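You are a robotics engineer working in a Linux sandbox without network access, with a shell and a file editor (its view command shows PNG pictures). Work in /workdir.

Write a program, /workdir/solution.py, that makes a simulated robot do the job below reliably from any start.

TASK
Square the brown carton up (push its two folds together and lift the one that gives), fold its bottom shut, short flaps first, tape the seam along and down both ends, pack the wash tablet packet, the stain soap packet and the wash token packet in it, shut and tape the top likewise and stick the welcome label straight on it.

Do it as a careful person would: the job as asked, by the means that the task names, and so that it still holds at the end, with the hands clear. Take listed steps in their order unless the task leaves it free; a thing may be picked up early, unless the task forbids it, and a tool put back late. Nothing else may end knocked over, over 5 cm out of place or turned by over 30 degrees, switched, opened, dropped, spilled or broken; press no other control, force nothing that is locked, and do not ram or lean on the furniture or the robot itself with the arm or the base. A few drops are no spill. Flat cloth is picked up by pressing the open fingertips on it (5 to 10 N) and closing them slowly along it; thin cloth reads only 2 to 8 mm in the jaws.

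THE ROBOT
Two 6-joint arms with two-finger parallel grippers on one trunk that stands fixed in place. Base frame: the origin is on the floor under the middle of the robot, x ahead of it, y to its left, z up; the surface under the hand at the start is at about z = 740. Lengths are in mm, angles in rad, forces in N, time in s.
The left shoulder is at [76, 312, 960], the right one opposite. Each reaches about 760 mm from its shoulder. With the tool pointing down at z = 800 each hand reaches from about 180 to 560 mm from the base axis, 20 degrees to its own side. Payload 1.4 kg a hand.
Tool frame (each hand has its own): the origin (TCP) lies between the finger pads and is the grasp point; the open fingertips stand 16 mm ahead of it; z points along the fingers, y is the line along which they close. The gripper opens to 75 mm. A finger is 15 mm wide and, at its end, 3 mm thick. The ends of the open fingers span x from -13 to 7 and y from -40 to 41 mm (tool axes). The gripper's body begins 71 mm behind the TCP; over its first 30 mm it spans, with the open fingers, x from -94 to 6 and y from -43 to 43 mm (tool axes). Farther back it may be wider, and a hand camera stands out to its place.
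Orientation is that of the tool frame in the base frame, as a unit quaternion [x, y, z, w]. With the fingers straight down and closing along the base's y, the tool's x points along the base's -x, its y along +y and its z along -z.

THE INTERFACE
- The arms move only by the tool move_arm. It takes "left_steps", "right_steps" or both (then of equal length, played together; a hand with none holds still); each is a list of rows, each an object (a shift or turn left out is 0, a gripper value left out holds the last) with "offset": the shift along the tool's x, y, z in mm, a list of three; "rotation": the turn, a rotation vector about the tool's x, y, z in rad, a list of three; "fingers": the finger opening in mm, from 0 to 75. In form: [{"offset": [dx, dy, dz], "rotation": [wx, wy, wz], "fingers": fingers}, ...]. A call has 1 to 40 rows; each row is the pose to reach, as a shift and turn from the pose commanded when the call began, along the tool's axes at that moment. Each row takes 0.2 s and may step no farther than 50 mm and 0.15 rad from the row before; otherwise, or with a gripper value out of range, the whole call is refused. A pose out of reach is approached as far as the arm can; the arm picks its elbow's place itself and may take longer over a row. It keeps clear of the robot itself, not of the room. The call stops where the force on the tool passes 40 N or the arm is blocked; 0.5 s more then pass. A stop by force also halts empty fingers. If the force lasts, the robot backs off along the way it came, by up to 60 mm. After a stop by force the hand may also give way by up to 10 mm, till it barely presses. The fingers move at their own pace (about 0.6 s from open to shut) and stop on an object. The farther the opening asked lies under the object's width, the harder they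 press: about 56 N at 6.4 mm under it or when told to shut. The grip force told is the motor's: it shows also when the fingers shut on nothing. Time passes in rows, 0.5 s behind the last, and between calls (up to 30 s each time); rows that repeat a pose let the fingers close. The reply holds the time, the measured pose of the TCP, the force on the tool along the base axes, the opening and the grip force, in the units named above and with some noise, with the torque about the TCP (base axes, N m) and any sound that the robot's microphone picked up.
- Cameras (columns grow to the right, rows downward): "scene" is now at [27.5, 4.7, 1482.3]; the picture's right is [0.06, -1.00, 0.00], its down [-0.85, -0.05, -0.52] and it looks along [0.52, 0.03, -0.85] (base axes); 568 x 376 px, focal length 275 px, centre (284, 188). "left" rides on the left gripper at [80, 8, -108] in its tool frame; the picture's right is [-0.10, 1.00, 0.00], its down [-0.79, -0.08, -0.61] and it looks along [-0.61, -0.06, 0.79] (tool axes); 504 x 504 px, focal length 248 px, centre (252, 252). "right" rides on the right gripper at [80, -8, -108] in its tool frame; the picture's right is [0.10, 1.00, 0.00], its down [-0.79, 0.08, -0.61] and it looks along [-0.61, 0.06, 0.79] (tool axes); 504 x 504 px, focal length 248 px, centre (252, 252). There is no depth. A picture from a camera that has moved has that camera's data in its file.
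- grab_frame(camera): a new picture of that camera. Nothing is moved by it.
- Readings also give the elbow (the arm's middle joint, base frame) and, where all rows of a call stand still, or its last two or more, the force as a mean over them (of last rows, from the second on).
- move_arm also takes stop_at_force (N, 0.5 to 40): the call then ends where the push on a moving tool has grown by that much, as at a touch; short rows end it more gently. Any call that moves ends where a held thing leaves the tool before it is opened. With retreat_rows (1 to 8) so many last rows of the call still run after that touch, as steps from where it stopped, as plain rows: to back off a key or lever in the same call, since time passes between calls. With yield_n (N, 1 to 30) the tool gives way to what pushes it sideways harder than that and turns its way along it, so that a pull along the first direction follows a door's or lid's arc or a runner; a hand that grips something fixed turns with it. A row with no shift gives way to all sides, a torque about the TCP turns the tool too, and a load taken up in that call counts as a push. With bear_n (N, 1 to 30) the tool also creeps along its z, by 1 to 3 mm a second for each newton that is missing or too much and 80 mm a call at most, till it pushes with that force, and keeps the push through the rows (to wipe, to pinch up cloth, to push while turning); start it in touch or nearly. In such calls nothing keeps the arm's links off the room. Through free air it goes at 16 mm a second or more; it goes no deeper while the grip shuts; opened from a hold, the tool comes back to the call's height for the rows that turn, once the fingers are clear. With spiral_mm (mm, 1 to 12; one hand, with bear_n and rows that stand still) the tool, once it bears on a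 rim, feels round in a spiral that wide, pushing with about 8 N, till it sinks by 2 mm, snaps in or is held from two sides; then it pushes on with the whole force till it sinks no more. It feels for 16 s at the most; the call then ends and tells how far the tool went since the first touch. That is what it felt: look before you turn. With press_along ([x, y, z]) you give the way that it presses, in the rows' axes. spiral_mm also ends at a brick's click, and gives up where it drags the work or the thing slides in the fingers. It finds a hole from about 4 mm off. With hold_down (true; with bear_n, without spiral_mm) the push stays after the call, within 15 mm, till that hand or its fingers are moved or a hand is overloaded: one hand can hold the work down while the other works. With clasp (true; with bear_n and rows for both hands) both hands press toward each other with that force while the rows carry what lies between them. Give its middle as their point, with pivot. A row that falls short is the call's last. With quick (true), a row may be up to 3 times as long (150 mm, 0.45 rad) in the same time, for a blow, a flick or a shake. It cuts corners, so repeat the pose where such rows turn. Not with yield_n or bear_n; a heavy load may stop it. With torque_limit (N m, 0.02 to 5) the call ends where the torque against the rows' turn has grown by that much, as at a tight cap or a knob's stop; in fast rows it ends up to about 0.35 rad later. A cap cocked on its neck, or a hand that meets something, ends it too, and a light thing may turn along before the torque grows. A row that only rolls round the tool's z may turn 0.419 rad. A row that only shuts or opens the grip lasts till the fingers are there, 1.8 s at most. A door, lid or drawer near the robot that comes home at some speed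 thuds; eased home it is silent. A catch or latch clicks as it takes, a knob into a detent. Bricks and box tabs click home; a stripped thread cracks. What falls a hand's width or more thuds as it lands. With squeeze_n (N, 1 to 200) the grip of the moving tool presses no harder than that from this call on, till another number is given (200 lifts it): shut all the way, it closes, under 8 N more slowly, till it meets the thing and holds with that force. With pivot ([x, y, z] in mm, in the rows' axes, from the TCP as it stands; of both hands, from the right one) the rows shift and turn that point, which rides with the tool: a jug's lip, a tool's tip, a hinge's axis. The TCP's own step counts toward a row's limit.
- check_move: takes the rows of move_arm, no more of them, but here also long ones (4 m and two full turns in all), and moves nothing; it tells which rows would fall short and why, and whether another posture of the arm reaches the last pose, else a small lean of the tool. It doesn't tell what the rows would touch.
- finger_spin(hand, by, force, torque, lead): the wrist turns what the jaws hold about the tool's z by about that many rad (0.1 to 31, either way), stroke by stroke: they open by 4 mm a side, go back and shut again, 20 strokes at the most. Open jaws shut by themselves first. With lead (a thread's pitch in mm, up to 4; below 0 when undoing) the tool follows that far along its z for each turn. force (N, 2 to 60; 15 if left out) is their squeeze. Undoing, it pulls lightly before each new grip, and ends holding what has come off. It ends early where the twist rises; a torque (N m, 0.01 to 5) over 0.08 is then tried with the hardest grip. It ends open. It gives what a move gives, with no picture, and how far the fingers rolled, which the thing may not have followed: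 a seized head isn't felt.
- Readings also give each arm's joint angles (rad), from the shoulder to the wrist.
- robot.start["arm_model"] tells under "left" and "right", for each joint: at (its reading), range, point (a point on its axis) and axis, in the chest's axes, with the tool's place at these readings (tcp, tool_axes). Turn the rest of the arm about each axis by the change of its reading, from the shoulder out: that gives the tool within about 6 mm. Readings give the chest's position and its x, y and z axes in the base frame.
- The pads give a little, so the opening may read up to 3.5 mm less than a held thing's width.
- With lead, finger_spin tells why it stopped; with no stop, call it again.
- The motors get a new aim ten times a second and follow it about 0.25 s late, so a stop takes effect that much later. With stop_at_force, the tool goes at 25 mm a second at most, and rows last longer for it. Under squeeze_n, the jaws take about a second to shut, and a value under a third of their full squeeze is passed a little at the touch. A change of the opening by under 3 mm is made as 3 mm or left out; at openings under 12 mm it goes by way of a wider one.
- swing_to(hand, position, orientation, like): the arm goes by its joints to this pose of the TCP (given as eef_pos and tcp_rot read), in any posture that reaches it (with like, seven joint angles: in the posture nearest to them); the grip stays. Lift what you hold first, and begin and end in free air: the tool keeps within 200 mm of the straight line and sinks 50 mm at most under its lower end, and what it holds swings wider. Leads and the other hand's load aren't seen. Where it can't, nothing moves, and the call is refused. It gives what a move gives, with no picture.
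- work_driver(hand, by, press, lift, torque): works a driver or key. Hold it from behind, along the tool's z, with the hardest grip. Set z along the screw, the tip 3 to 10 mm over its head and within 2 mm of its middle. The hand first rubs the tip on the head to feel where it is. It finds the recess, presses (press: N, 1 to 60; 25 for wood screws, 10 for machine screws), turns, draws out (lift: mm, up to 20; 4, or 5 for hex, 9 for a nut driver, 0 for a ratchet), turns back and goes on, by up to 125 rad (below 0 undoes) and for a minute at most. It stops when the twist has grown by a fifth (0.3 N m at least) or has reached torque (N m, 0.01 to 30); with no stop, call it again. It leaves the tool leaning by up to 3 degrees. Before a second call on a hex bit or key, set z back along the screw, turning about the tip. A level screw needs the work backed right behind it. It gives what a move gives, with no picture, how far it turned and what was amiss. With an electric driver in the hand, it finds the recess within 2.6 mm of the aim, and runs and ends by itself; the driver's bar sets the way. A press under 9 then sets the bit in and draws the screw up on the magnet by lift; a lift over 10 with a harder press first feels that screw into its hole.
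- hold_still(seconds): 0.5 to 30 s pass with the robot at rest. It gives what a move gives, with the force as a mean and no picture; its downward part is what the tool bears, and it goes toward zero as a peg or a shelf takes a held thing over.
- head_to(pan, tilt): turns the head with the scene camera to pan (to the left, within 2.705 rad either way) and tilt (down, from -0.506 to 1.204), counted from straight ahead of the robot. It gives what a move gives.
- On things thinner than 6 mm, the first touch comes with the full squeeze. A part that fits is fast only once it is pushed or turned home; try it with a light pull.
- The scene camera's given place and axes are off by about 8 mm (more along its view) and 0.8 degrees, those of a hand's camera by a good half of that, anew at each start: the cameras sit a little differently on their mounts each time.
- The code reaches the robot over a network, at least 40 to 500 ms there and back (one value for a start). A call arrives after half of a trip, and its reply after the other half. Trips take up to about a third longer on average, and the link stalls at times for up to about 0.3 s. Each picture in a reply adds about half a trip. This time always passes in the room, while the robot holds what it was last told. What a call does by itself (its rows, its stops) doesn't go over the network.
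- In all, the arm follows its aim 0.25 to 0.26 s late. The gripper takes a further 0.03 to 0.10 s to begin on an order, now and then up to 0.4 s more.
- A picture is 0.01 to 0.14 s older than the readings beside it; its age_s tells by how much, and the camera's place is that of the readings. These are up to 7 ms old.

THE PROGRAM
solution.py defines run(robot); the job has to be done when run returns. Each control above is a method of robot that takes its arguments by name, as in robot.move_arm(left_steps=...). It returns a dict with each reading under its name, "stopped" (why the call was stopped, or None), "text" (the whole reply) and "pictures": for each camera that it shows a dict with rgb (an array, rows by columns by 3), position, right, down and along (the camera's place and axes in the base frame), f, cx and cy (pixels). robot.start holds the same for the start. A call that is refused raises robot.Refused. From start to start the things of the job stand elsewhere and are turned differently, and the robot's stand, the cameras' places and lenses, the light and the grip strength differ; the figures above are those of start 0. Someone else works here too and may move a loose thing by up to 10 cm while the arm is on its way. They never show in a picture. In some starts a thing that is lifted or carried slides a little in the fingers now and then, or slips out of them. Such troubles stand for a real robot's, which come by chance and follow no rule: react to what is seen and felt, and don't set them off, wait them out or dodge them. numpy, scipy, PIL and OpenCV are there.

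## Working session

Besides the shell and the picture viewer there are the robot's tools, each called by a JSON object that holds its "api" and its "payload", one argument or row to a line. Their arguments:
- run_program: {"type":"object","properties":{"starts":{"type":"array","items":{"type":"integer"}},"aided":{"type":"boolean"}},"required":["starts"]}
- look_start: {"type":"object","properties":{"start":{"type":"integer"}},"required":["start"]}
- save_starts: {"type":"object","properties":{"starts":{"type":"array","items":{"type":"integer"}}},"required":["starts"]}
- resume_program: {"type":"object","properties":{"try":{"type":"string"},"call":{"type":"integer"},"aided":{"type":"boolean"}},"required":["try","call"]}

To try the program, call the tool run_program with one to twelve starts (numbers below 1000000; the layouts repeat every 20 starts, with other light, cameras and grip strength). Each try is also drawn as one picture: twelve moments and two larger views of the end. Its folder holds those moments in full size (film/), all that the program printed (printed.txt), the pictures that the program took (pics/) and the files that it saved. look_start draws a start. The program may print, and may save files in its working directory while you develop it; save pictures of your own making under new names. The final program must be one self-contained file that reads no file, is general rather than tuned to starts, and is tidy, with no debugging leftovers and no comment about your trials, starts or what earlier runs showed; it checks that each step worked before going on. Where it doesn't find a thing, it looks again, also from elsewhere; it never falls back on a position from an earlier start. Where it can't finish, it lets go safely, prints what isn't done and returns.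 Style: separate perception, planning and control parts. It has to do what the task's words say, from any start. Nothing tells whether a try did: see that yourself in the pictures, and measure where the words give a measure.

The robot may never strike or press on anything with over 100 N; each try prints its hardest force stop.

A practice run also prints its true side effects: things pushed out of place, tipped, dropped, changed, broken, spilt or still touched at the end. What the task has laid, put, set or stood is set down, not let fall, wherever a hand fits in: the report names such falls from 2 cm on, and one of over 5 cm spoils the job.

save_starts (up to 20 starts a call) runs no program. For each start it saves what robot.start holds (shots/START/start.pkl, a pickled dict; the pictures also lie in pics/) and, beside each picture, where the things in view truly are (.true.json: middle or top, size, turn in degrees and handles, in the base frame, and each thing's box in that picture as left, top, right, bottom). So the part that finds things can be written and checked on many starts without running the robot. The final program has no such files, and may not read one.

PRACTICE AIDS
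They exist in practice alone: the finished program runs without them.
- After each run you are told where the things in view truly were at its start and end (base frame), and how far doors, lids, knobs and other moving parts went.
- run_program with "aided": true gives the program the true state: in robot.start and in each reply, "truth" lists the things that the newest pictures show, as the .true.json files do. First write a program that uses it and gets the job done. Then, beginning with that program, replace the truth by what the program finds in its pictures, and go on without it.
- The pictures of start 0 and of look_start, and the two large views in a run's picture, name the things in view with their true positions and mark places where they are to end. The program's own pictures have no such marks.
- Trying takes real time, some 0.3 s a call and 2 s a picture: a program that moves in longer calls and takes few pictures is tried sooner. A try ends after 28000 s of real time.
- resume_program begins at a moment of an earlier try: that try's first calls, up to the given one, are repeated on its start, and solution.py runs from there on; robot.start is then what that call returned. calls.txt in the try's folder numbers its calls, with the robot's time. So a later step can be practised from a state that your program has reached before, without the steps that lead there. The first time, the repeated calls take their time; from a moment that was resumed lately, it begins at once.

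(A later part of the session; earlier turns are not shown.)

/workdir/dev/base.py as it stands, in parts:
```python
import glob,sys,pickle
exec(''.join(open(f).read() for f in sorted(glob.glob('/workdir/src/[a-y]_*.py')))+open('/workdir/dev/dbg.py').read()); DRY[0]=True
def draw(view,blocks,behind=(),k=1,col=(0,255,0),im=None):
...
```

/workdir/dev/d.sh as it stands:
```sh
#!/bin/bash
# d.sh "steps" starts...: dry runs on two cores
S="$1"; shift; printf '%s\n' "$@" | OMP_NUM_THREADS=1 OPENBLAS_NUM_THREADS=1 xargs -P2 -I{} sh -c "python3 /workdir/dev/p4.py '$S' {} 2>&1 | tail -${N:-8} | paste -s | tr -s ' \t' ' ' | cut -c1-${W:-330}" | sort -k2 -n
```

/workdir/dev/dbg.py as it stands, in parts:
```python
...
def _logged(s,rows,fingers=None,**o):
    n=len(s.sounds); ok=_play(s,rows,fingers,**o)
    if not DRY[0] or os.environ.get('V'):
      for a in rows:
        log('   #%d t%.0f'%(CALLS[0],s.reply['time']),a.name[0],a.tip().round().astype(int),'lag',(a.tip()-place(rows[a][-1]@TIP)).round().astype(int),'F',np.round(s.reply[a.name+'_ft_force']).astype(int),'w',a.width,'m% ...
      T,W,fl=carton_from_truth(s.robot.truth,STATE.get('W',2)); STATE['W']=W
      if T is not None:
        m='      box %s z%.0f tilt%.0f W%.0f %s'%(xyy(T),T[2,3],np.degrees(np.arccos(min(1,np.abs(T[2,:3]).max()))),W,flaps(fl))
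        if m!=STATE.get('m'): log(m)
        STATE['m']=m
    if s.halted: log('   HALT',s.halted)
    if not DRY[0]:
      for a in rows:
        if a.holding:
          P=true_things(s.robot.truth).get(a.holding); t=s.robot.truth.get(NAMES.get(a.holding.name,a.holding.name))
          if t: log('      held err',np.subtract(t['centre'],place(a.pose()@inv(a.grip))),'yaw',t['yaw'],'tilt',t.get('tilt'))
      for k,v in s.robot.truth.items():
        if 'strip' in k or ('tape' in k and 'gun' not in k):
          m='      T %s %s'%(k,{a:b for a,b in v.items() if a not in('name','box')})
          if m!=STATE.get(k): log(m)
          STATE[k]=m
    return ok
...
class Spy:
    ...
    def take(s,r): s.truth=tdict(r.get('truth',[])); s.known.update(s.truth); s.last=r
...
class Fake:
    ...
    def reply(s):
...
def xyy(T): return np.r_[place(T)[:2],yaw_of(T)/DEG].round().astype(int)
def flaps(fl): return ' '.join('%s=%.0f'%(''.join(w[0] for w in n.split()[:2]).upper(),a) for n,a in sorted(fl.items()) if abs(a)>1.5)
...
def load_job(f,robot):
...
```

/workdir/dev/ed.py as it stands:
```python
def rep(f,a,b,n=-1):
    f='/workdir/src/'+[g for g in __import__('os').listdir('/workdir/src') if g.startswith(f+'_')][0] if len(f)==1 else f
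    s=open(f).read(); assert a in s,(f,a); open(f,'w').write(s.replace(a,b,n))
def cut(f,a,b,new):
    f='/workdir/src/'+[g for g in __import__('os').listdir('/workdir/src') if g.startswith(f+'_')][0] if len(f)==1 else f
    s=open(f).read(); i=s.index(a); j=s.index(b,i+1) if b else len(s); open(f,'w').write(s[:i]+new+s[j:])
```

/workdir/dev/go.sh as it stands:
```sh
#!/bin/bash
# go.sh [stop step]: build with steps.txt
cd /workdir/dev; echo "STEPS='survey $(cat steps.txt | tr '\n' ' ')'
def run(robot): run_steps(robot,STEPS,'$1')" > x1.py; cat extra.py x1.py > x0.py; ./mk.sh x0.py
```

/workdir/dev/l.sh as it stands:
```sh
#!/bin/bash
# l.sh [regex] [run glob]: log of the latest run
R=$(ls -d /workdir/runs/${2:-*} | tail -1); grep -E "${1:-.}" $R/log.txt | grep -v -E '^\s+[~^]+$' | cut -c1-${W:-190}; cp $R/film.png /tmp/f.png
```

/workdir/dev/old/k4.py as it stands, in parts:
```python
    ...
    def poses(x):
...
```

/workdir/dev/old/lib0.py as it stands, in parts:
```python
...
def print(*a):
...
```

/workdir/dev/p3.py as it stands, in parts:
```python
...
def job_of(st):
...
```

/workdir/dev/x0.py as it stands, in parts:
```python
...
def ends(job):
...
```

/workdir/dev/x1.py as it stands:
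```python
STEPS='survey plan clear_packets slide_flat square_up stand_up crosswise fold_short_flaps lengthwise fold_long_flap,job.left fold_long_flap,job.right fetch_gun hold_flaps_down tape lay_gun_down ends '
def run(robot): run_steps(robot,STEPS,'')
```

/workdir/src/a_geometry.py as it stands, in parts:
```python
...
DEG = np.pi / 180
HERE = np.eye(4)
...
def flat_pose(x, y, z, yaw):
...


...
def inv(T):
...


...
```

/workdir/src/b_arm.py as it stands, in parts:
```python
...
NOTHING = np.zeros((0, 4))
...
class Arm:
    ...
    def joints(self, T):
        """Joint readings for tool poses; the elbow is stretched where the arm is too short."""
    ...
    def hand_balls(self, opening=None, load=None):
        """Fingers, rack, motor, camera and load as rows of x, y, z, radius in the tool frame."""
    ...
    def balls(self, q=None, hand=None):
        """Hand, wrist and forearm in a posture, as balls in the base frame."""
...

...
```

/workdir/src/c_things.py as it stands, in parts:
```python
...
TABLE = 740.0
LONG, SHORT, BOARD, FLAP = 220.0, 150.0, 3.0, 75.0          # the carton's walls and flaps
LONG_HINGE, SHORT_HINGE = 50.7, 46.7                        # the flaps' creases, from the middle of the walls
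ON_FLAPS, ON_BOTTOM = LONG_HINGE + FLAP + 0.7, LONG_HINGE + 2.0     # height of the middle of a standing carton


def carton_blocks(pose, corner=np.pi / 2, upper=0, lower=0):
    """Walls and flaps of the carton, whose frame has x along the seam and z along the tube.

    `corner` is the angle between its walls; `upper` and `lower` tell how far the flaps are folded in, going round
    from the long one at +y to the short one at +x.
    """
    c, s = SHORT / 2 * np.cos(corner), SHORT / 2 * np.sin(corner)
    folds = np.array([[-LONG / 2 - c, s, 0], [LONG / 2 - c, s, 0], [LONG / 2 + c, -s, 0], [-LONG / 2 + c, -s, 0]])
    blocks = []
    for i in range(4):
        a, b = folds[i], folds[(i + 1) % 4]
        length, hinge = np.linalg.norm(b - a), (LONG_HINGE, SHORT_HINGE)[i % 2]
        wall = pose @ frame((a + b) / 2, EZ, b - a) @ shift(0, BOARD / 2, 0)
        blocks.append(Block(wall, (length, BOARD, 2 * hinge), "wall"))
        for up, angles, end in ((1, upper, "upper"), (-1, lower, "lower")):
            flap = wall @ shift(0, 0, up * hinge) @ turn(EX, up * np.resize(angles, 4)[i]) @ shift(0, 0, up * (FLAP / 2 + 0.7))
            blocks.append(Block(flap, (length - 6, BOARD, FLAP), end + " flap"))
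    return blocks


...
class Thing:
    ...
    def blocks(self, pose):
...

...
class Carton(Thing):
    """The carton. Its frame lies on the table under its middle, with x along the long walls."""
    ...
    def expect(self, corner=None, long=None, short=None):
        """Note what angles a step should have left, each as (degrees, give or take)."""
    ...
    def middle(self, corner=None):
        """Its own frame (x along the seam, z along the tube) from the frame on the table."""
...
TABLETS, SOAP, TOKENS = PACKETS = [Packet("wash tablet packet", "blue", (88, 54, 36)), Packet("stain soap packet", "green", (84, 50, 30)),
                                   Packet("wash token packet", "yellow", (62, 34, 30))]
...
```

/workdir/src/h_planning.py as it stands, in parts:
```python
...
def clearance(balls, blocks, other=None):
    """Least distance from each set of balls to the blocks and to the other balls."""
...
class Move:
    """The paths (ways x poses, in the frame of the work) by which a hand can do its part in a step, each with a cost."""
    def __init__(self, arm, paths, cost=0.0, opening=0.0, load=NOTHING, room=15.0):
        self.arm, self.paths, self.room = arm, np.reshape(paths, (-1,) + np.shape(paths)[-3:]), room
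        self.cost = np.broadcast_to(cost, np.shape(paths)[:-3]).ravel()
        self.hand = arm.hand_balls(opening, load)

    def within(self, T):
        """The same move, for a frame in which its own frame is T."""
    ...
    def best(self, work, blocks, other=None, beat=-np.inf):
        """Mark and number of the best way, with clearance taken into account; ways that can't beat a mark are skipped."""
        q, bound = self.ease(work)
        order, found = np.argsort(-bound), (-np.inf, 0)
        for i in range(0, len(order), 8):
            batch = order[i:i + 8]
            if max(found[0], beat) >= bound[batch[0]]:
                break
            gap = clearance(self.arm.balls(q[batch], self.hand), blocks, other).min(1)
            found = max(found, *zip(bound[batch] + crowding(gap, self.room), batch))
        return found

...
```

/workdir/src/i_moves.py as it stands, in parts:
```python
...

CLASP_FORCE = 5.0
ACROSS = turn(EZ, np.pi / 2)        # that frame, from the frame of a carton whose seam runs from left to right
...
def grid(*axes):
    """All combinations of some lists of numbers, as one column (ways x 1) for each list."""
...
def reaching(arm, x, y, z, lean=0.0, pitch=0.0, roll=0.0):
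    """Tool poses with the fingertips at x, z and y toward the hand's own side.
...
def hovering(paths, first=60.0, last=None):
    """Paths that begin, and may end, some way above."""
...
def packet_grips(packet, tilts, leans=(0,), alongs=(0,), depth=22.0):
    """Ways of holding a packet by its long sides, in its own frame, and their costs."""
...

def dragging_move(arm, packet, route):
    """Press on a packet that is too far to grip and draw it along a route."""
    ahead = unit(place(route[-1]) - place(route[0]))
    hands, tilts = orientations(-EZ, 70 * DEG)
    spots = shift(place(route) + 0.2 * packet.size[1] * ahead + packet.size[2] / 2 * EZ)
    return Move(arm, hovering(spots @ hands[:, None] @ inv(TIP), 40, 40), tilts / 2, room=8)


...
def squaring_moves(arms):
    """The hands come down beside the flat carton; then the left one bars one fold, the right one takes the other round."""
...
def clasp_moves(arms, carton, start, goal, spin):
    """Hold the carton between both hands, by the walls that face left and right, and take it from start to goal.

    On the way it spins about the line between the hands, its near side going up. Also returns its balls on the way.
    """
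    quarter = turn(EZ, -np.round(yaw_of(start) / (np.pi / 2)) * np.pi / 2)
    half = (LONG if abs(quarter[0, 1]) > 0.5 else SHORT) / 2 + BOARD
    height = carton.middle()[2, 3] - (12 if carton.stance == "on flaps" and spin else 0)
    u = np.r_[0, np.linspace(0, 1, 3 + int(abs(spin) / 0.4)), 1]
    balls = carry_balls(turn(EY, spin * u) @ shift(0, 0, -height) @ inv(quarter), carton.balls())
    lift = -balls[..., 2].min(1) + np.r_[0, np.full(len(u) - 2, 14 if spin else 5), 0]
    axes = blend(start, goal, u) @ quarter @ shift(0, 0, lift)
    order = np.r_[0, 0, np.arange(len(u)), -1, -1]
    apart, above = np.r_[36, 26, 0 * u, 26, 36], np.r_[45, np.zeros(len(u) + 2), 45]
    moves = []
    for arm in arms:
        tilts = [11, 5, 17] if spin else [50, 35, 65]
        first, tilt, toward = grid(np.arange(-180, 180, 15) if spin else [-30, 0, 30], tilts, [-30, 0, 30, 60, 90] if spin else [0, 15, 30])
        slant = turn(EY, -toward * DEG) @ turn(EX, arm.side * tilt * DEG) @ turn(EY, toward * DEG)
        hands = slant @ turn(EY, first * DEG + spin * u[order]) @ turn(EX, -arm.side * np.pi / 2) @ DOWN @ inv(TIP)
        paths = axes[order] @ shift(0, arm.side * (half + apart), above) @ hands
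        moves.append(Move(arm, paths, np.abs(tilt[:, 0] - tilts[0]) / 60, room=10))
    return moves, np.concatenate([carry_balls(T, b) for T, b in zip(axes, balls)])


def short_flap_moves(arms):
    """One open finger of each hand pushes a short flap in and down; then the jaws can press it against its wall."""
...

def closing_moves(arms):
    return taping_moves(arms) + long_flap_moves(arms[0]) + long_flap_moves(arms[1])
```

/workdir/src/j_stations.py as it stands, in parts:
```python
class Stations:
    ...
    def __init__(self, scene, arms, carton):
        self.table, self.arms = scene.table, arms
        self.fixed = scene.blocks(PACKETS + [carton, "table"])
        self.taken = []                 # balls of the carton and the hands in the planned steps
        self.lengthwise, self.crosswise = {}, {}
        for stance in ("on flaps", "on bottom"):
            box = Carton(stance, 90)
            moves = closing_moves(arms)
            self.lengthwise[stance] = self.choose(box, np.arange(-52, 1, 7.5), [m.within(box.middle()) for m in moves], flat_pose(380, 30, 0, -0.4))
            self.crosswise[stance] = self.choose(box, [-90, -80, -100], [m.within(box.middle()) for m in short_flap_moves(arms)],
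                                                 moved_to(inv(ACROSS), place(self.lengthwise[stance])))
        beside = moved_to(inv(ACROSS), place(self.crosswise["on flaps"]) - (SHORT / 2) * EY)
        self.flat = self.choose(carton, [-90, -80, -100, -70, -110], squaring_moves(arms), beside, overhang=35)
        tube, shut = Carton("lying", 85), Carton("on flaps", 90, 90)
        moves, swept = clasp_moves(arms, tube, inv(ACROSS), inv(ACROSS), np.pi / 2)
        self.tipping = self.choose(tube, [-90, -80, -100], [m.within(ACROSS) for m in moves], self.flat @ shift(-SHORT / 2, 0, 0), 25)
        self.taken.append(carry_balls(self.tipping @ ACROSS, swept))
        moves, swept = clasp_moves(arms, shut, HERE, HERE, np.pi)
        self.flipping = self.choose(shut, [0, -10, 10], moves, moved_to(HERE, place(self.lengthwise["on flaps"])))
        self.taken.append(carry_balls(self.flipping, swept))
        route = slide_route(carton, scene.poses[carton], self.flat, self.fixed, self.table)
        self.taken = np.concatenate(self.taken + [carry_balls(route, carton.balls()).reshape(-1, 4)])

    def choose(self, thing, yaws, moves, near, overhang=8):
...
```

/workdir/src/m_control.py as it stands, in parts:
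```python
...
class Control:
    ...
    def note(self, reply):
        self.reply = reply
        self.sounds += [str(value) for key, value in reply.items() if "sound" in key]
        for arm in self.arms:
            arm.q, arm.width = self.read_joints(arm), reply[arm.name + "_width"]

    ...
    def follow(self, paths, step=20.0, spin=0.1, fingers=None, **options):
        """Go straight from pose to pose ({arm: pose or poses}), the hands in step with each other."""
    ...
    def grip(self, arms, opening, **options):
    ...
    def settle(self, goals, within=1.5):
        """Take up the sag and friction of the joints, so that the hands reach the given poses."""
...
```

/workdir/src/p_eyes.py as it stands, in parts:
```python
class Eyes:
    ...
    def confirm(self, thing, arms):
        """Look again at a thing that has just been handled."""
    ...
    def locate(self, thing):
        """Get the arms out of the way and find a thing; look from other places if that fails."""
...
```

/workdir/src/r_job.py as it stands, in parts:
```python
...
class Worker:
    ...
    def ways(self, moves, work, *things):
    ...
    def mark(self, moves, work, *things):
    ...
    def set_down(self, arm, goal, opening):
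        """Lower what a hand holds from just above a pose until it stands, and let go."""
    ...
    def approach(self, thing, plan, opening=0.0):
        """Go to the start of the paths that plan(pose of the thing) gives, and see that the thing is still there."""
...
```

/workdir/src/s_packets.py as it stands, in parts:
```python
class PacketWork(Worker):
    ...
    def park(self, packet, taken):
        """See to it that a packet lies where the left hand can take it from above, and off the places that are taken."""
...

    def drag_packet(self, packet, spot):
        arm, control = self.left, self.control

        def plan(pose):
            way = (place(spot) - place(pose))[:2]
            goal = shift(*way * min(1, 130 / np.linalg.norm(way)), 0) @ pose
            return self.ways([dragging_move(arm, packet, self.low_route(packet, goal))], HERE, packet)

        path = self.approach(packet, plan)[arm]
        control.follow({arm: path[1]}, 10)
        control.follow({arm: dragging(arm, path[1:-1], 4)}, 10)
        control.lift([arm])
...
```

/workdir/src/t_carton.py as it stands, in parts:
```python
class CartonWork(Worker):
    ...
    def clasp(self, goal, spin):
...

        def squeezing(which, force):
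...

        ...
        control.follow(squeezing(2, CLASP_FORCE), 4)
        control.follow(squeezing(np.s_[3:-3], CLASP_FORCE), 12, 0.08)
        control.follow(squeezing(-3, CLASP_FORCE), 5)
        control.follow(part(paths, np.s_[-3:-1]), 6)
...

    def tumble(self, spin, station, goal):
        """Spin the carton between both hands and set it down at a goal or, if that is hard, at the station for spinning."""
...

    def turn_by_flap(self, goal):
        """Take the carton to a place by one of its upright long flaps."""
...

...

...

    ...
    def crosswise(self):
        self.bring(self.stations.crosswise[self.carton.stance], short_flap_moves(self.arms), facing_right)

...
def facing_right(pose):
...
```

View /tmp/a.png

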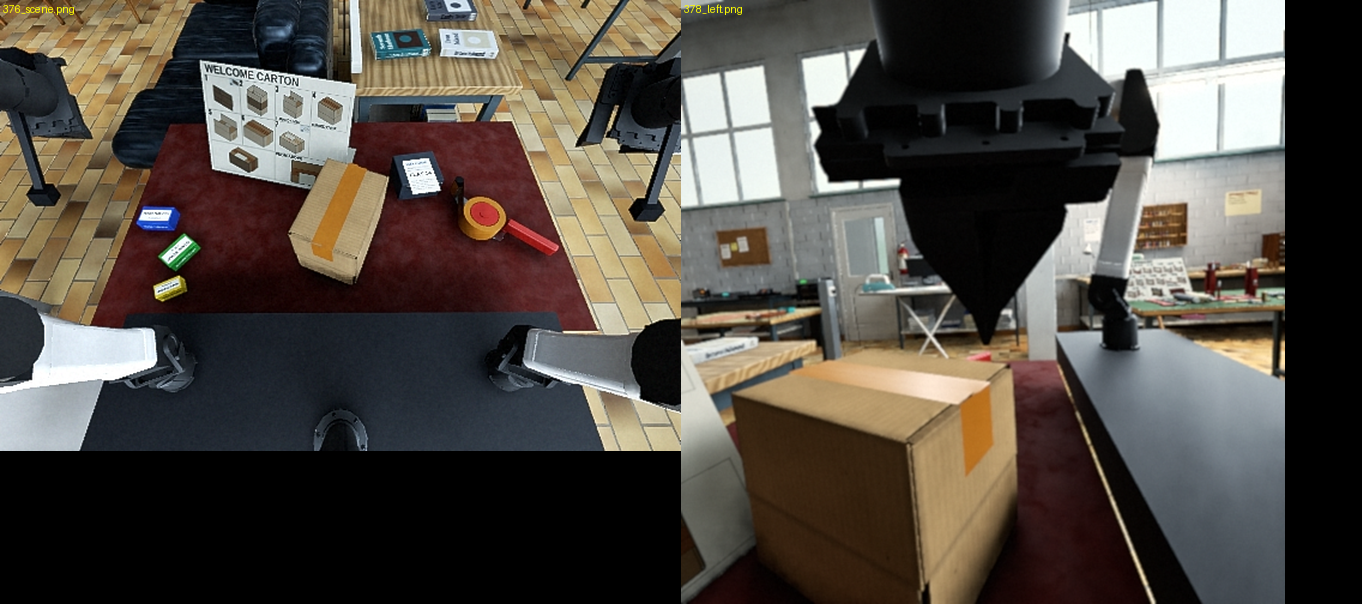

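```bash
cd /workdir; grep -h -i -E "snap|sound" runs/0[45]*/log.txt | cut -c1-260 | head -5; grep -n -i "sound" dev/old/dbg.py dev/old/src/* dev/old/lib*.py | cut -c1-220 | head; ls runs/067*; tail -3 runs/067*/calls.txt | cut -c1-200
```

```text
   #221 t369 r [ 129  -15 1191] lag [ -4   3 -42] F [ 0  0 -6] w 21.8 m0.62  snap
   #232 t388 r [ 183   62 1047] lag [ -4  -4 -39] F [ 1  1 -4] w 21.8 m0.41  snap
   #226 t389 r [ 184   62 1047] lag [ -4  -4 -39] F [ 0 -1 -4] w 21.8 m0.41  rip, snap
   #223 t378 r [ 181   48 1032] lag [-22   2 -59] F [-3 -1 -2] w 21.8 m0.24  snap
dev/old/dbg.py:13:        log('   #%d t%.0f'%(CALLS[0],s.reply['time']),h[0],s.tip(h).round().astype(int),'lag',(s.tip(h)-place(rows[h][-1]@TIP)).round().astype(int),'F',np.round(s.reply[h+'_ft_force']).astype(int),'w',s
dev/old/lib1.py:27:        if 'sound' in b.r['text'] or 'heard' in b.r['text']: print([l for l in b.r['text'].split('\n') if 'sound' in l or 'heard' in l])
calls.txt
ck_ends_332.pkl
ck_hold_flaps_down_272.pkl
ck_lay_gun_down_326.pkl
ck_tape_315.pkl
film
film.png
log.txt
pics
printed.txt
solution.py
330 590.6 s move_arm
331 590.8 s grab_frame
332 591.9 s hold_still
```

```bash
cd /workdir; sed -n 13p dev/old/dbg.py | cut -c200-500; grep -n -i "snap\|heard\|micro" -r dev/old/src dev/old/*.py | cut -c1-250 | head -5; python3 - <<'E'
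exec(open('/workdir/dev/base.py').read())
J=load_job('/workdir/runs/067_start12/ck_tape_315.pkl',None)[0]; print(J.control.sounds, list(J.control.reply)); print(J.control.reply['text'][-500:])
E
```

```text
',s.width(h),'m%.2f'%joint_margin(s.joints(h)),s.halted or '',*[v for k,v in s.reply.items() if 'sound' in k or 'heard' in k])
dev/old/dbg.py:13:        log('   #%d t%.0f'%(CALLS[0],s.reply['time']),h[0],s.tip(h).round().astype(int),'lag',(s.tip(h)-place(rows[h][-1]@TIP)).round().astype(int),'F',np.round(s.reply[h+'_ft_force']).astype(int),'w',s.width(h),'m%.2f'%joint_margin
dev/old/lib1.py:27:        if 'sound' in b.r['text'] or 'heard' in b.r['text']: print([l for l in b.r['text'].split('\n') if 'sound' in l or 'heard' in l])
[] ['stopped', 'text', 'time', 'left_eef_pos', 'left_tcp_rot', 'left_ft_force', 'left_mean force', 'left_torque', 'left_width', 'left_finger_force', 'left_joint angles', 'left_elbow', 'right_eef_pos', 'right_tcp_rot', 'right_ft_force', 'right_mean force', 'right_torque', 'right_width', 'right_finger_force', 'right_joint angles', 'right_elbow', 'chest position', 'chest axes', 'head pan, tilt', 'truth']
left_elbow: [187.2, 256.1, 1197.9]
right_eef_pos: [166.4, 108.4, 1083.6]
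right_tcp_rot: [-0.564, 0.462, 0.19, 0.658]
right_ft_force: [0.6, 0.9, -3.5]
right_mean force: [0.36, 0.15, -4.33]
right_torque: [0.13, 0.23, -0.02]
right_width: 21.9
right_finger_force: 55.2
right_joint angles: [1.501, -0.246, 0.0, 2.384, -0.501, 1.906, -0.581]
right_elbow: [56.9, -343.9, 1215.9]
chest position: [-0.0, -0.1, 960.0]
chest axes: [[1.0, 0.0, 0.0], [0.0, 1.0, 0.0], [0.0, 0.0, 1.0]]
head pan, tilt: [0.0, 1.051]
```

```bash
cd /workdir/dev; python3 - <<'E'
from ed import *
rep('m','if "sound" in key]','if "heard" in key or "sound" in key]')
rep('/workdir/dev/dbg.py',"*s.sounds[n:])","*[(k,v) for k,v in s.reply.items() if 'heard' in k or 'sound' in k])")
rep('c','''def carton_blocks(''','''FLOOR = BOARD / 2 - SHORT_HINGE                             # its inside floor, from that middle


def carton_blocks(''')
rep('c',"standing carton\n\n\nFLOOR","standing carton\nFLOOR")
rep('i','''def dragging_move''','''def picking_move(arm, packet):
    """Take a packet from straight above, high up, so that the fingers will find room beside the others in the carton."""
    grips, cost = packet_grips(packet, [0], depth=PACKING_DEPTH)
    return Move(arm, hovering(grips[:, None], 70), cost, packet.opening, room=10)


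def packing_move(arm, packet):
    """Lower a packet into the carton, whose seam runs from left to right.

    The hand fits only in the middle, and the short flaps will sweep the ends. So the first packet is pushed to the near
    wall afterwards, the second goes beyond it with the hand leaning, and the small one goes on the second.
    """
    x, under, pitch = {TABLETS: (0, 0, 0), SOAP: (27, 0, 15), TOKENS: (22, SOAP.size[2], 9)}[packet]
    low = FLOOR + under + packet.size[2] - PACKING_DEPTH + packet.width / 2 * np.sin(pitch * DEG)
    early = grid([0, 10, 20])[0] * [1, 0.3, 0, 0]
    z = np.array([LONG_HINGE + FLAP + 32, LONG_HINGE + 10, low + 30, low])
    paths = reaching(arm, x * np.array([0.7, 0.7, 0.9, 1]), 0, z, early, pitch + early / 2, 90)
    return Move(arm, paths, early[:, 0] / 100, packet.width + 9).within(ACROSS)


def stowing_move(arm):
    """Push the first packet, with shut fingers, from the middle of the carton to its near wall."""
    x, z, pitch = np.array([[0, 50, 0], [48, 50, 15], [48, 17, 15], [-14, 17, 4], [0, 22, 4]]).T
    return Move(arm, reaching(arm, x, 0, FLOOR + z, 0, pitch, 90)[None]).within(ACROSS)


def dragging_move''')
rep('i','CLASP_FORCE = 5.0','CLASP_FORCE, PACKING_DEPTH = 5.0, 17.0')
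rep('j','''            self.crosswise[stance] = self.choose(box, [-90, -80, -100], [m.within(box.middle()) for m in short_flap_moves(arms)],
''','''            moves = crosswise_moves(arms, stance)
            self.crosswise[stance] = self.choose(box, [-90, -80, -100], [m.within(box.middle()) for m in moves],
''')
rep('i','''def closing_moves''','''def crosswise_moves(arms, stance):
    """All that is done while the seam runs from left to right."""
    return short_flap_moves(arms) + [packing_move(arms[0], packet) for packet in PACKETS if stance == "on bottom"]


def closing_moves''')
rep('t','short_flap_moves(self.arms), facing_right)','crosswise_moves(self.arms, self.carton.stance), facing_right)')
rep('t','''    def turn_by_flap''','''    def turn_over(self):
        """Stand the carton on its taped bottom."""
        self.tumble(np.pi, self.stations.flipping, self.stations.flipping)
        self.carton.stance = "on bottom"
        self.carton.expect(corner=(90, 4), long=(0, 4), short=(0, 4))
        self.eyes.locate(self.carton)

    def turn_by_flap''')
rep('s','''    def drag_packet''','''    def pack(self, packet):
        arm, control, carton = self.left, self.control, self.carton
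        if self.mark([picking_move(arm, packet)], self.scene.poses[packet], packet) < -0.8:
            self.park(packet, self.stations.taken)
        path = self.approach(packet, lambda pose: self.ways([picking_move(arm, packet)], pose, packet), packet.opening)[arm]
        self.take(arm, packet, path[1])
        control.follow({arm: path[0]}, 12)
        path = self.approach(carton, lambda pose: self.ways([packing_move(arm, packet)], facing_right(pose) @ carton.middle(), carton), None)[arm]
        control.settle({arm: path[0]}, 2.5)
        control.follow({arm: path[1:-1]}, 12)
        self.set_down(arm, path[-1] @ inv(arm.grip), packet.width + 9)
        del self.scene.poses[packet]
        if packet is TABLETS:
            push = self.ways([stowing_move(arm)], facing_right(self.scene.poses[carton]) @ carton.middle(), carton)[arm]
            control.follow({arm: push[0]}, 8)
            control.grip([arm], 0)
            control.follow({arm: push[1:]}, 6)
        control.follow({arm: path[-2::-1]}, 12)
        self.eyes.confirm(carton, [arm])

    def drag_packet''')
E
echo "plan clear_packets slide_flat square_up stand_up crosswise fold_short_flaps lengthwise fold_long_flap,job.left fold_long_flap,job.right fetch_gun hold_flaps_down tape lay_gun_down ends turn_over crosswise:2 pack,TABLETS pack,SOAP pack,TOKENS fold_short_flaps:2 lengthwise:2 fold_long_flap,job.left:2 fold_long_flap,job.right:2 fetch_gun:2 hold_flaps_down:2 tape:2 lay_gun_down:2 ends:2 return_gun" > steps.txt; ./go.sh pack,TOKENS; rm k/plan*; N=14 W=600 ./d.sh "$(cut -d' ' -f2- steps.txt | sed 's/ends[:2]* //g')" 12 0 3 8
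```

```text
 == 0 clear_packets 26s [ 460 380 -152] [320 340 -80] [487 267 -64] gun [ 428 -510 -5] [ 420 -525 40] calls 339
 == 3 clear_packets 49s [540 340 78] [ 280 420 -101] [ 320 500 -158] gun [ 397 -412 -12] [ 395 -425 48] calls 351
 == 8 clear_packets 32s [440 460 -31] [348 355 94] [440 360 -6] gun [ 504 -388 -2] [ 420 -450 43] calls 337
 == 12 clear_packets 44s [440 520 88] [339 421 143] [240 420 117] gun [ 429 -400 6] [ 420 -425 51] calls 326
```

{"api": "resume_program", "payload": {
  "try": "067_start12",
  "call": 332,
  "aided": true
}}

```text
start 12: the program ran to its end; ended at 805 s after 136 calls; force stops 1, the hardest at 45 N; side effects: wc carton back is still touched; wc carton back top is still touched; wc tablets is still touched; picture: runs/068_start12/film.png
truly, at the start (base frame, mm): brown carton middle [425.0, 180.0, 742.0], turned -101.0 degrees; wash tablet packet middle [461.0, 400.0, 758.0], turned -92.0 degrees; brown carton inside top [381.0, 189.0, 818.0], turned -101.0 degrees; stain soap packet middle [345.0, 424.0, 755.0], turned 143.0 degrees; wash token packet middle [207.0, 299.0, 755.0], turned 116.0 degrees; welcome label middle [547.0, -224.0, 815.0], turned -82.0 degrees; brown carton back bottom flap middle [308.0, 50.0, 751.0], turned to 0.0 degrees (shut 90.0, open 0.0); brown carton left bottom flap middle [348.0, 231.0, 748.0], turned to 0.0 degrees (shut 90.0, open 0.0); brown carton back wall middle [395.0, 33.0, 751.0], turned to 178.0 degrees (shut 90.0, open 0.0); brown carton front bottom flap middle [338.0, 197.0, 742.0], turned to 0.0 degrees (shut 90.0, open 0.0); brown carton left wall middle [432.0, 214.0, 748.0], turned to 2.0 degrees (shut 90.0, open 0.0); brown carton back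 top flap middle [482.0, 15.0, 751.0], turned to 0.0 degrees (shut 90.0, open 0.0); brown carton left top flap middle [515.0, 197.0, 748.0], turned to 0.0 degrees (shut 90.0, open 0.0); brown carton front top flap middle [512.0, 162.0, 742.0], turned to 0.0 degrees (shut 90.0, open 0.0); leaflet middle [676.0, 176.0, 873.0], turned -105.0 degrees
truly, at the end (base frame, mm): wash tablet packet middle [392.0, 85.0, 916.0], turned 149.0 degrees; brown carton inside top [361.0, 23.0, 819.0], turned -31.0 degrees; stain soap packet middle [345.0, 424.0, 755.0], turned 143.0 degrees; wash token packet middle [247.0, 421.0, 755.0], turned 116.0 degrees; welcome label middle [547.0, -224.0, 815.0], turned -82.0 degrees; brown carton back wall middle [387.0, 59.0, 895.0], turned to 91.8 degrees (shut 90.0, open 0.0); brown carton back top flap middle [433.0, 135.0, 895.0], turned to 0.0 degrees (shut 90.0, open 0.0); brown carton back bottom flap middle [361.0, 15.0, 857.0], turned to 90.1 degrees (shut 90.0, open 0.0); brown carton right bottom flap middle [425.0, -18.0, 820.0], turned to 89.9 degrees (shut 90.0, open 0.0); brown carton left wall middle [290.0, 117.0, 819.0], turned to 88.2 degrees (shut 90.0, open 0.0); brown carton right wall middle [481.0, 2.0, 819.0], turned to 88.2 degrees (shut 90.0, open 0.0); brown carton front bottom flap middle [357.0, 18.0, 780.0], turned to 90.2 degrees (shut 90.0, open 0.0); brown carton left top flap middle [333.0, 191.0, 819.0], turned to -1.4 degrees (shut 90.0, open 0.0); brown carton right top flap middle [524.0, 75.0, 818.0], turned to 1.3 degrees (shut 90.0, open 0.0); leaflet middle [676.0, 176.0, 873.0], turned -105.0 degrees; red tape gun middle [431.0, -412.0, 769.0], turned 52.0 degrees
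truly, parts that move: brown carton back bottom flap turns from 90 (shut) to 0 (open) degrees: 0 at the start, 0 to 90.3 on the way, 90.1 at the end; brown carton left bottom flap turns from 90 (shut) to 0 (open) degrees: 0 at the start, 0 to 90 on the way, 89.9 at the end; brown carton back wall turns from 90 (shut) to 0 (open) degrees: 178 at the start, 91.8 to 178 on the way, 91.8 at the end; brown carton front bottom flap turns from 90 (shut) to 0 (open) degrees: 0 at the start, 0 to 90.3 on the way, 90.2 at the end; brown carton left wall turns from 90 (shut) to 0 (open) degrees: 2 at the start, 2 to 88.2 on the way, 88.2 at the end; brown carton back top flap turns from 90 (shut) to 0 (open) degrees: 0 at the start, -1.5 to 1.5 on the way, 0 at the end; brown carton left top flap turns from 90 (shut) to 0 (open) degrees: 0 at the start, -1.5 to 1.2 on the way, -1.4 at the end; brown carton front top flap turns from 90 (shut) to 0 (open) degrees: 0 at the start, 0 to 13.4 on the way, 4.6 at the end
```

```bash
cd /workdir/dev; W=150 ./l.sh 'STEP|CK|SEE|FAIL|Trouble|HALT|held|heard|sound|box' | awk '!/box|held/||(++n%2==0)'
```

```text
STEP turn_over
SEE #337 carton 1.66 [386   1 -20] [91 88 91 81 91] err [-1.6  3.7  0.6] z866 W88 BB=90 FB=90 LB=90
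      box [387  -3 -21] z866 tilt0 W88 BB=90 FB=90 LB=90
SEE #342 carton 1.71 [387  -1 -20] [91 88 91 81 91] err [-0.5  2.2  0.4] z866 W88 BB=90 FB=90 LB=90
      box [368  26  -7] z867 tilt0 W88 BB=90 FB=90 LB=90
SEE #353 carton 1.65 [367  30  -6] [91 89 91 83 91] err [-1.5  3.   0.3] z866 W88 BB=90 FB=90 LB=90
SEE #358 carton 1.62 [368  27  -5] [90 88 91 83 91] err [-1.3  0.3  1.4] z866 W88 BB=90 FB=90 LB=90
      box [369  28  -6] z866 tilt0 W88 BB=90 FB=90 LB=90
      box [364  26  -7] z866 tilt0 W88 BB=90 FB=90 FT=3 LB=90
      box [362   4  -7] z876 tilt9 W88 BB=90 FB=90 FT=4 LB=90
SEE #371 carton 1.71 [367  47  -6] [90 -3 -2 -1 -3] err [-0.6  1.9  1.6] z866 W88 BB=90 FB=90 LB=90
CK turn_over 372
STEP crosswise:2
SEE #375 carton 1.67 [360  41  -7] [89 -2  0  2 -5] err [-7.5 -4.3  0.5] z866 W88 BB=90 FB=90 LB=90
      box [368  43  -7] z866 tilt0 W88 BB=90 FB=90 FT=2 LB=90
      box [366  31  -8] z866 tilt0 W88 BB=90 FB=90 FT=10 LB=90
      box [362 -30  -7] z881 tilt22 W88 BB=90 FB=90 FT=11 LB=90 RT=3
SEE #387 carton 1.48 [401  90 -31] [86 -6  4  2 -4] err [23.3 42.5  0.5] z819 W88 BB=90 FT=5 RB=90
      box [378  48 -31] z819 tilt0 W88 BB=90 FB=90 FT=5 RB=90
SEE #390 carton 1.81 [384  75 -31] [85 -2  3  3 -3] err [ 6.6 27.   0.3] z819 W88 BB=90 FB=90 FT=5 RB=90
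SEE #393 carton 1.61 [ 377  113 -128] [83 -6  3  2 -1] err [-1.  64.9 83.5] z819 W88 BB=90 FB=90 RB=90
SEE #396 carton 1.59 [382  70 149] [90 -4  6  3  3] err [ 4.2 22.5  0.8] z819 W88 BB=90 FB=90 FT=5 RB=90
      box [378  48 -31] z819 tilt0 W88 BB=90 FB=90 FT=5 RB=90
SEE #399 carton 1.77 [383  71 149] [90  0  4 -1  4] err [ 5.4 23.6  0.4] z819 W88 BB=90 FB=90 FT=5 RB=90
SEE #413 carton 1.46 [395  86 154] [86  0  3 -1  5] err [16.7 37.8  5. ] z819 W88 BB=90 FB=90 FT=5 RB=90
      box [378  48 -31] z819 tilt0 W88 BB=90 FB=90 FT=5 RB=90
SEE #416 carton 1.80 [373  76 149] [88  3  3 -4  8] err [-5.1 27.9  0.4] z819 W88 BB=90 FB=90 FT=5 RB=90
SEE #419 carton 1.57 [376  73 149] [85  4  2 -3  7] err [-2.1 24.3  0. ] z819 W88 BB=90 FB=90 RB=90
      box [372  38 -31] z825 tilt9 W88 BB=90 FB=90 RB=90
SEE #433 carton 1.44 [405  96 149] [85  4 -1 -5  6] err [22.9 43.1  0.5] z819 W88 BB=90 FB=90 FT=5 RB=90
      box [382  53 -31] z819 tilt0 W88 BB=90 FB=90 FT=5 RB=90
SEE #436 carton 1.78 [388  81 149] [84  3  0 -2  6] err [ 5.9 27.4  0.5] z819 W88 BB=90 FB=90 FT=5 RB=90
SEE #439 carton 1.67 [381  74 149] [82  6  0 -6  7] err [-0.3 21.2  0.3] z819 W88 BB=90 FB=90 RB=90
      box [375  42 -31] z826 tilt10 W88 BB=90 FB=90 RB=90
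SEE #452 carton 1.45 [409 102 149] [84  5 -2 -5  7] err [22.8 42.1  0.2] z819 W88 BB=90 FB=90 FT=5 RB=90
CK crosswise:2 453
STEP pack,TABLETS
      box [386  60 -31] z819 tilt0 W88 BB=90 FT=5 RB=90
SEE #456 wash tablet packet 1.96 [442 512  88] err [-5.2  3.1  0.5]
      held err [ 3.2 -3.6 -1.7] yaw -92.0 tilt 0
SEE #463 carton 1.92 [393  87 149] [85  9 -2 -8  7] err [ 6.9 27.7  0.1] z819 W88 BB=90 FB=90 RB=90
      held err [-0.7  2.   1.5] yaw 148.0 tilt 11
SEE #466 carton 1.91 [391  87 149] [85  8 -2 -8  7] err [ 5.2 26.8  0.3] z819 W88 BB=90 FB=90 RB=90
      box [385  60 -31] z819 tilt0 W88 BB=90 FB=90 RB=90
   HALT stopped in row 2 (left hand): the force on the tool passed its limit at 45 N (the readings are from after the stop); the commanded pose is now
FAIL pack,TABLETS   File "solution.py", line 1680, in set_down
    raise Trouble("a move ended early: " + self.halted)
<run_path>.Trouble: a move ended early: stopped in row 2 (left hand): the force on the tool passed its limit at 45 N (the readings are from after the 
```

View /tmp/f.png

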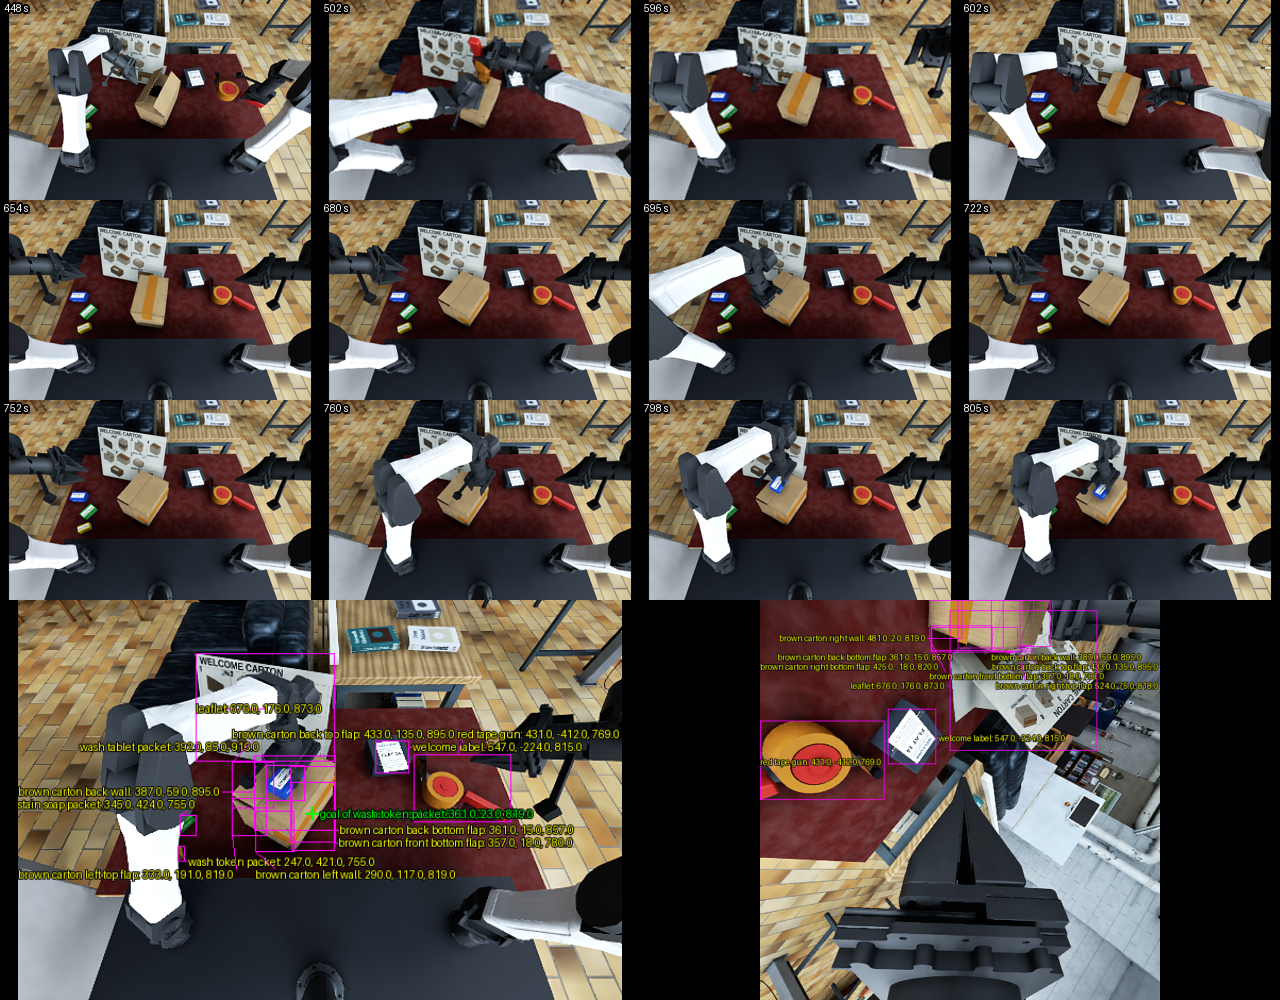

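```bash
cd /workdir/dev; W=130 ./l.sh | awk '/#358/,/#371/' | head -50; ls ../runs/068*/film; W=130 ./l.sh . '063*' | awk '/STEP stand_up/,/CK stand/' | tail -28
```

```text
SEE #358 carton 1.62 [368  27  -5] [90 88 91 83 91] err [-1.3  0.3  1.4] z866 W88 BB=90 FB=90 LB=90
   #359 t629 l [377 132 857] lag [1 0 3] F [2 1 1] w 0.0 m0.25
   #359 t629 r [360 -77 856] lag [ 0 -1  2] F [-2  0  0] w 0.0 m0.37
   #360 t631 l [374 107 852] lag [ 0  2 -2] F [2 1 0] w 0.0 m0.24
   #360 t631 r [361 -51 855] lag [-1 -1  1] F [-1 -1  0] w 0.0 m0.43
      box [369  28  -6] z866 tilt0 W88 BB=90 FB=90 LB=90
   #361 t632 l [376 106 854] lag [  6  11 -11] F [ 2  5 -1] w 0.0 m0.24
   #361 t632 r [360 -50 856] lag [  1 -11 -11] F [-1 -5  0] w 0.0 m0.42
      box [370  28  -7] z867 tilt0 W88 BB=90 FB=90 LB=90
   #363 t643 l [364 105 849] lag [ 6  5 18] F [1 3 1] w 0.0 m0.11
   #363 t643 r [361 -51 915] lag [ 1 -7 83] F [ 1 -2 22] w 0.0 m0.02
      box [364  26  -7] z866 tilt0 W88 BB=90 FB=90 FT=3 LB=90
   #364 t644 l [362 104 830] lag [ 4  5 12] F [-1  2  2] w 0.0 m0.11
   #364 t644 r [361 -52 914] lag [ 0 -8 96] F [ 0 -2 27] w 0.0 m-0.02
      box [364  25  -6] z866 tilt0 W88 BB=90 FB=90 FT=4 LB=90
   #365 t646 l [359 130 816] lag [-1 -1  3] F [-1 -1  2] w 0.0 m0.24
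   #365 t646 r [360 -85 914] lag [ -5  -8 101] F [-2 -4 29] w 0.0 m-1.35
      box [362   4  -7] z876 tilt9 W88 BB=90 FB=90 FT=4 LB=90
   #366 t648 l [358 141 857] lag [-2  0 -1] F [ 0  0 -1] w 0.0 m0.25
   #366 t648 r [364 -85 866] lag [0 2 7] F [ 2 -1 -1] w 0.0 m0.21
      box [368  45  -7] z866 tilt0 W88 BB=90 FB=90 LB=90
   #367 t650 r [ 343 -295 1054] lag [ 0  2 -1] F [ 0  1 -2] w 0.0 m0.36
   #368 t654 l [ 365  291 1060] lag [-1 -1 -1] F [ 0 -1 -2] w 0.0 m0.44
SEE #371 carton 1.71 [367  47  -6] [90 -3 -2 -1 -3] err [-0.6  1.9  1.6] z866 W88 BB=90 FB=90 LB=90
00_448s.png
01_502s.png
02_596s.png
03_602s.png
04_654s.png
05_680s.png
06_695s.png
07_722s.png
08_752s.png
09_760s.png
10_798s.png
11_805s.png
STEP stand_up
   #127 t255 l [321 254 859] lag [-1  2 -2] F [-2 -2  2] w 0.3 m0.32
      box [325 102 -89] z816 tilt0 W75 
   #128 t258 r [330 -46 862] lag [3 0 1] F [ 2 -2  2] w 0.0 m0.37
SEE #131 carton 1.48 [323 103 -88] [76  0  0  0  0] err [-1.4  0.9  1.1] z816 W75 
   #132 t262 l [319 244 816] lag [0 2 1] F [ 0  3 -1] w 0.3 m0.32
   #132 t262 r [328 -36 817] lag [1 0 2] F [ 0 -1  1] w 0.0 m0.38
   #133 t263 l [319 218 815] lag [-1  2 -1] F [0 3 0] w 0.3 m0.27
   #133 t263 r [327 -14 816] lag [ 0 -4  1] F [ 0 -2  1] w 0.0 m0.43
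      box [325 104 -89] z816 tilt0 W75 
   #134 t264 l [320 218 816] lag [ 2  9 -7] F [-1  8  0] w 0.0 m0.26
   #134 t264 r [328 -12 818] lag [  4 -12  -9] F [ 0 -7  1] w 0.0 m0.43
      box [326 104 -89] z817 tilt0 W80 
   #135 t270 l [313 113 883] lag [4 3 0] F [ 0  3 -4] w 0.3 m0.22
   #135 t270 r [ 314 -111  882] lag [ 1 -4 -5] F [-1 -2 -1] w 0.0 m0.24
      box [305   0 -98] z882 tilt10 W105 
   #136 t272 l [312 112 868] lag [ 2  3 -1] F [ 0  2 -1] w 0.3 m0.22
   #136 t272 r [ 314 -111  870] lag [ 2 -4 -4] F [ 0 -2  0] w 0.0 m0.24
      box [304   0 -98] z869 tilt2 W106 
   #137 t274 l [312 138 864] lag [-2  0 -3] F [ 0 -2  0] w 0.3 m0.21
   #137 t274 r [ 316 -138  867] lag [0 1 0] F [0 0 1] w 0.0 m0.25
      box [303  -1 -96] z866 tilt0 W95 
   #138 t275 l [313 149 907] lag [ 0  0 -4] F [ 0  0 -1] w 0.3 m0.21
   #138 t275 r [ 316 -149  910] lag [ 0  0 -1] F [ 0  1 -2] w 0.0 m0.25
   #139 t277 r [ 344 -296 1055] lag [ 1  1 -1] F [ 3 -1  1] w 0.0 m0.36
   #140 t280 l [ 367  291 1059] lag [ 1 -1 -2] F [-2 -2 -1] w 0.3 m0.46
SEE #143 carton 1.87 [304   0 -95] [85  3  1 -3 -1] err [0.6 1.2 1.5] z866 W95 
CK stand_up 144
```

```bash
cd /workdir/dev; python3 - <<'E'
from ed import *
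rep('h','''        self.hand = arm.hand_balls(opening, load)
''','''        self.hand = arm.hand_balls(opening, load)
        self.stout = np.r_[arm.hand_balls(opening, NOTHING)[:, 3] > 0, np.zeros(len(load), bool)]    # all but fingers and load
''')
rep('h','''            gap = clearance(self.arm.balls(q[batch], self.hand), blocks, other).min(1)
''','''            balls = self.arm.balls(q[batch], self.hand)
            stout = np.r_[self.stout, np.ones(balls.shape[-2] - len(self.stout), bool)]
            gap = np.minimum(clearance(balls, blocks, other), (balls[..., 2] - balls[..., 3])[..., stout].min(-1) - TABLE + 4).min(1)
''')
E
cat > g2.py <<'E'
exec(open('/workdir/dev/p3.py').read().split("if __name__")[0])
J=job_of(12); shut=Carton("on flaps",90,90)
moves,_=clasp_moves(J.arms,shut,HERE,HERE,np.pi)
for x in(330,370,410,450):
  print(x,[ (y,*[round(float(m.best(flat_pose(x,y,TABLE,0),J.scene.blocks(list(J.scene.poses)+['table']))[0]),1) for m in moves]) for y in(-40,0,40)])
for m in moves:
    mk,i=m.best(flat_pose(370,0,TABLE,0),[]); P=flat_pose(370,0,TABLE,0)@m.paths[i]; print(mk,[c[i,0] for c in grid(np.arange(-180,180,15),[11,5,17],[-30,0,30,60,90])]); print(m.arm.joints(P).round(2)[::2]); b=m.arm.balls(m.arm.joints(P),m.hand); print((b[...,2]-b[...,3]).min(1))
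print([round(float(m.best(flat_pose(330,0,TABLE,-np.pi/2),[])[0]),2) for m in squaring_moves(J.arms)])
E
python3 g2.py
```

```text
330 [(-40, 0.4, -3.2), (0, 0.1, 0.4), (40, -0.4, 0.6)]
370 [(-40, 0.7, 0.2), (0, 0.3, 0.4), (40, -0.2, 0.7)]
410 [(-40, 0.7, 0.3), (0, 0.2, 0.6), (40, 0.1, 0.7)]
450 [(-40, 0.7, 0.3), (0, 0.3, 0.7), (40, 0.2, 0.9)]
0.2721825703413759 [np.float64(-150.0), np.float64(17.0), np.float64(30.0)]
[[ 0.1  0.   2.7 -0.4  0.3 -1.9]
 [ 0.2  0.3  2.8 -1.   0.4 -1.6]
 [ 0.2  0.1  2.7 -0.6  0.4 -1.3]
 [ 0.2  0.1  2.5 -0.5  0.4 -0.6]
 [ 0.2  0.3  2.5 -0.6  0.4  0. ]
 [ 0.1  0.4  2.4 -0.6  0.4  0.6]
 [ 0.1  0.8  2.4 -0.9  0.3  1.3]
 [ 0.   0.8  2.4 -0.7  0.3  1.1]]
[879.4 834.4 834.4 848.4 854.4 850.6 838.4 817.5 819.8 845.  847.7 811.8 756.4 742.4 742.4 787.4]
0.3841477143732092 [np.float64(-150.0), np.float64(17.0), np.float64(30.0)]
[[ 0.1  0.1  2.6 -0.2  0.3 -1.9]
 [ 0.2  0.4  2.7 -0.8  0.4 -1.6]
 [ 0.2  0.1  2.6 -0.5  0.4 -1.3]
 [ 0.2  0.1  2.4 -0.3  0.4 -0.6]
 [ 0.1  0.4  2.4 -0.4  0.4  0. ]
 [ 0.1  0.5  2.3 -0.4  0.4  0.7]
 [ 0.1  0.8  2.3 -0.7  0.3  1.3]
 [ 0.   0.8  2.3 -0.5  0.3  1.1]]
[879.4 834.4 834.4 848.4 854.4 850.6 838.4 817.5 819.8 845.  847.7 811.8 756.4 742.4 742.4 787.4]
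[0.4, 1.0]
```

```bash
cd /workdir/dev; python3 - <<'E'
from ed import *
rep('i','(12 if carton.stance == "on flaps" and spin else 0)','(22 if carton.stance == "on flaps" and spin else 0)')
rep('t','''        control.follow(squeezing(np.s_[3:-3], CLASP_FORCE), 12, 0.08)
''','''        for k in range(3,len(paths[self.left])-3): control.follow(squeezing(k, CLASP_FORCE), 12, 0.08)
''')
rep('/workdir/dev/dbg.py',"m='      box %s z%.0f tilt%.0f W%.0f %s'%(xyy(T),T[2,3],np.degrees(np.arccos(min(1,np.abs(T[2,:3]).max()))),W,flaps(fl))","m='      box %s z%.0f tilt%.0f up%.0f W%.0f %s'%(xyy(T),T[2,3],np.degrees(np.arccos(min(1,np.abs(T[2,:3]).max()))),np.degrees(np.arccos(np.clip(T[2,2],-1,1))),W,flaps(fl))")
E
./go.sh turn_over
```

```text
(no output)
```

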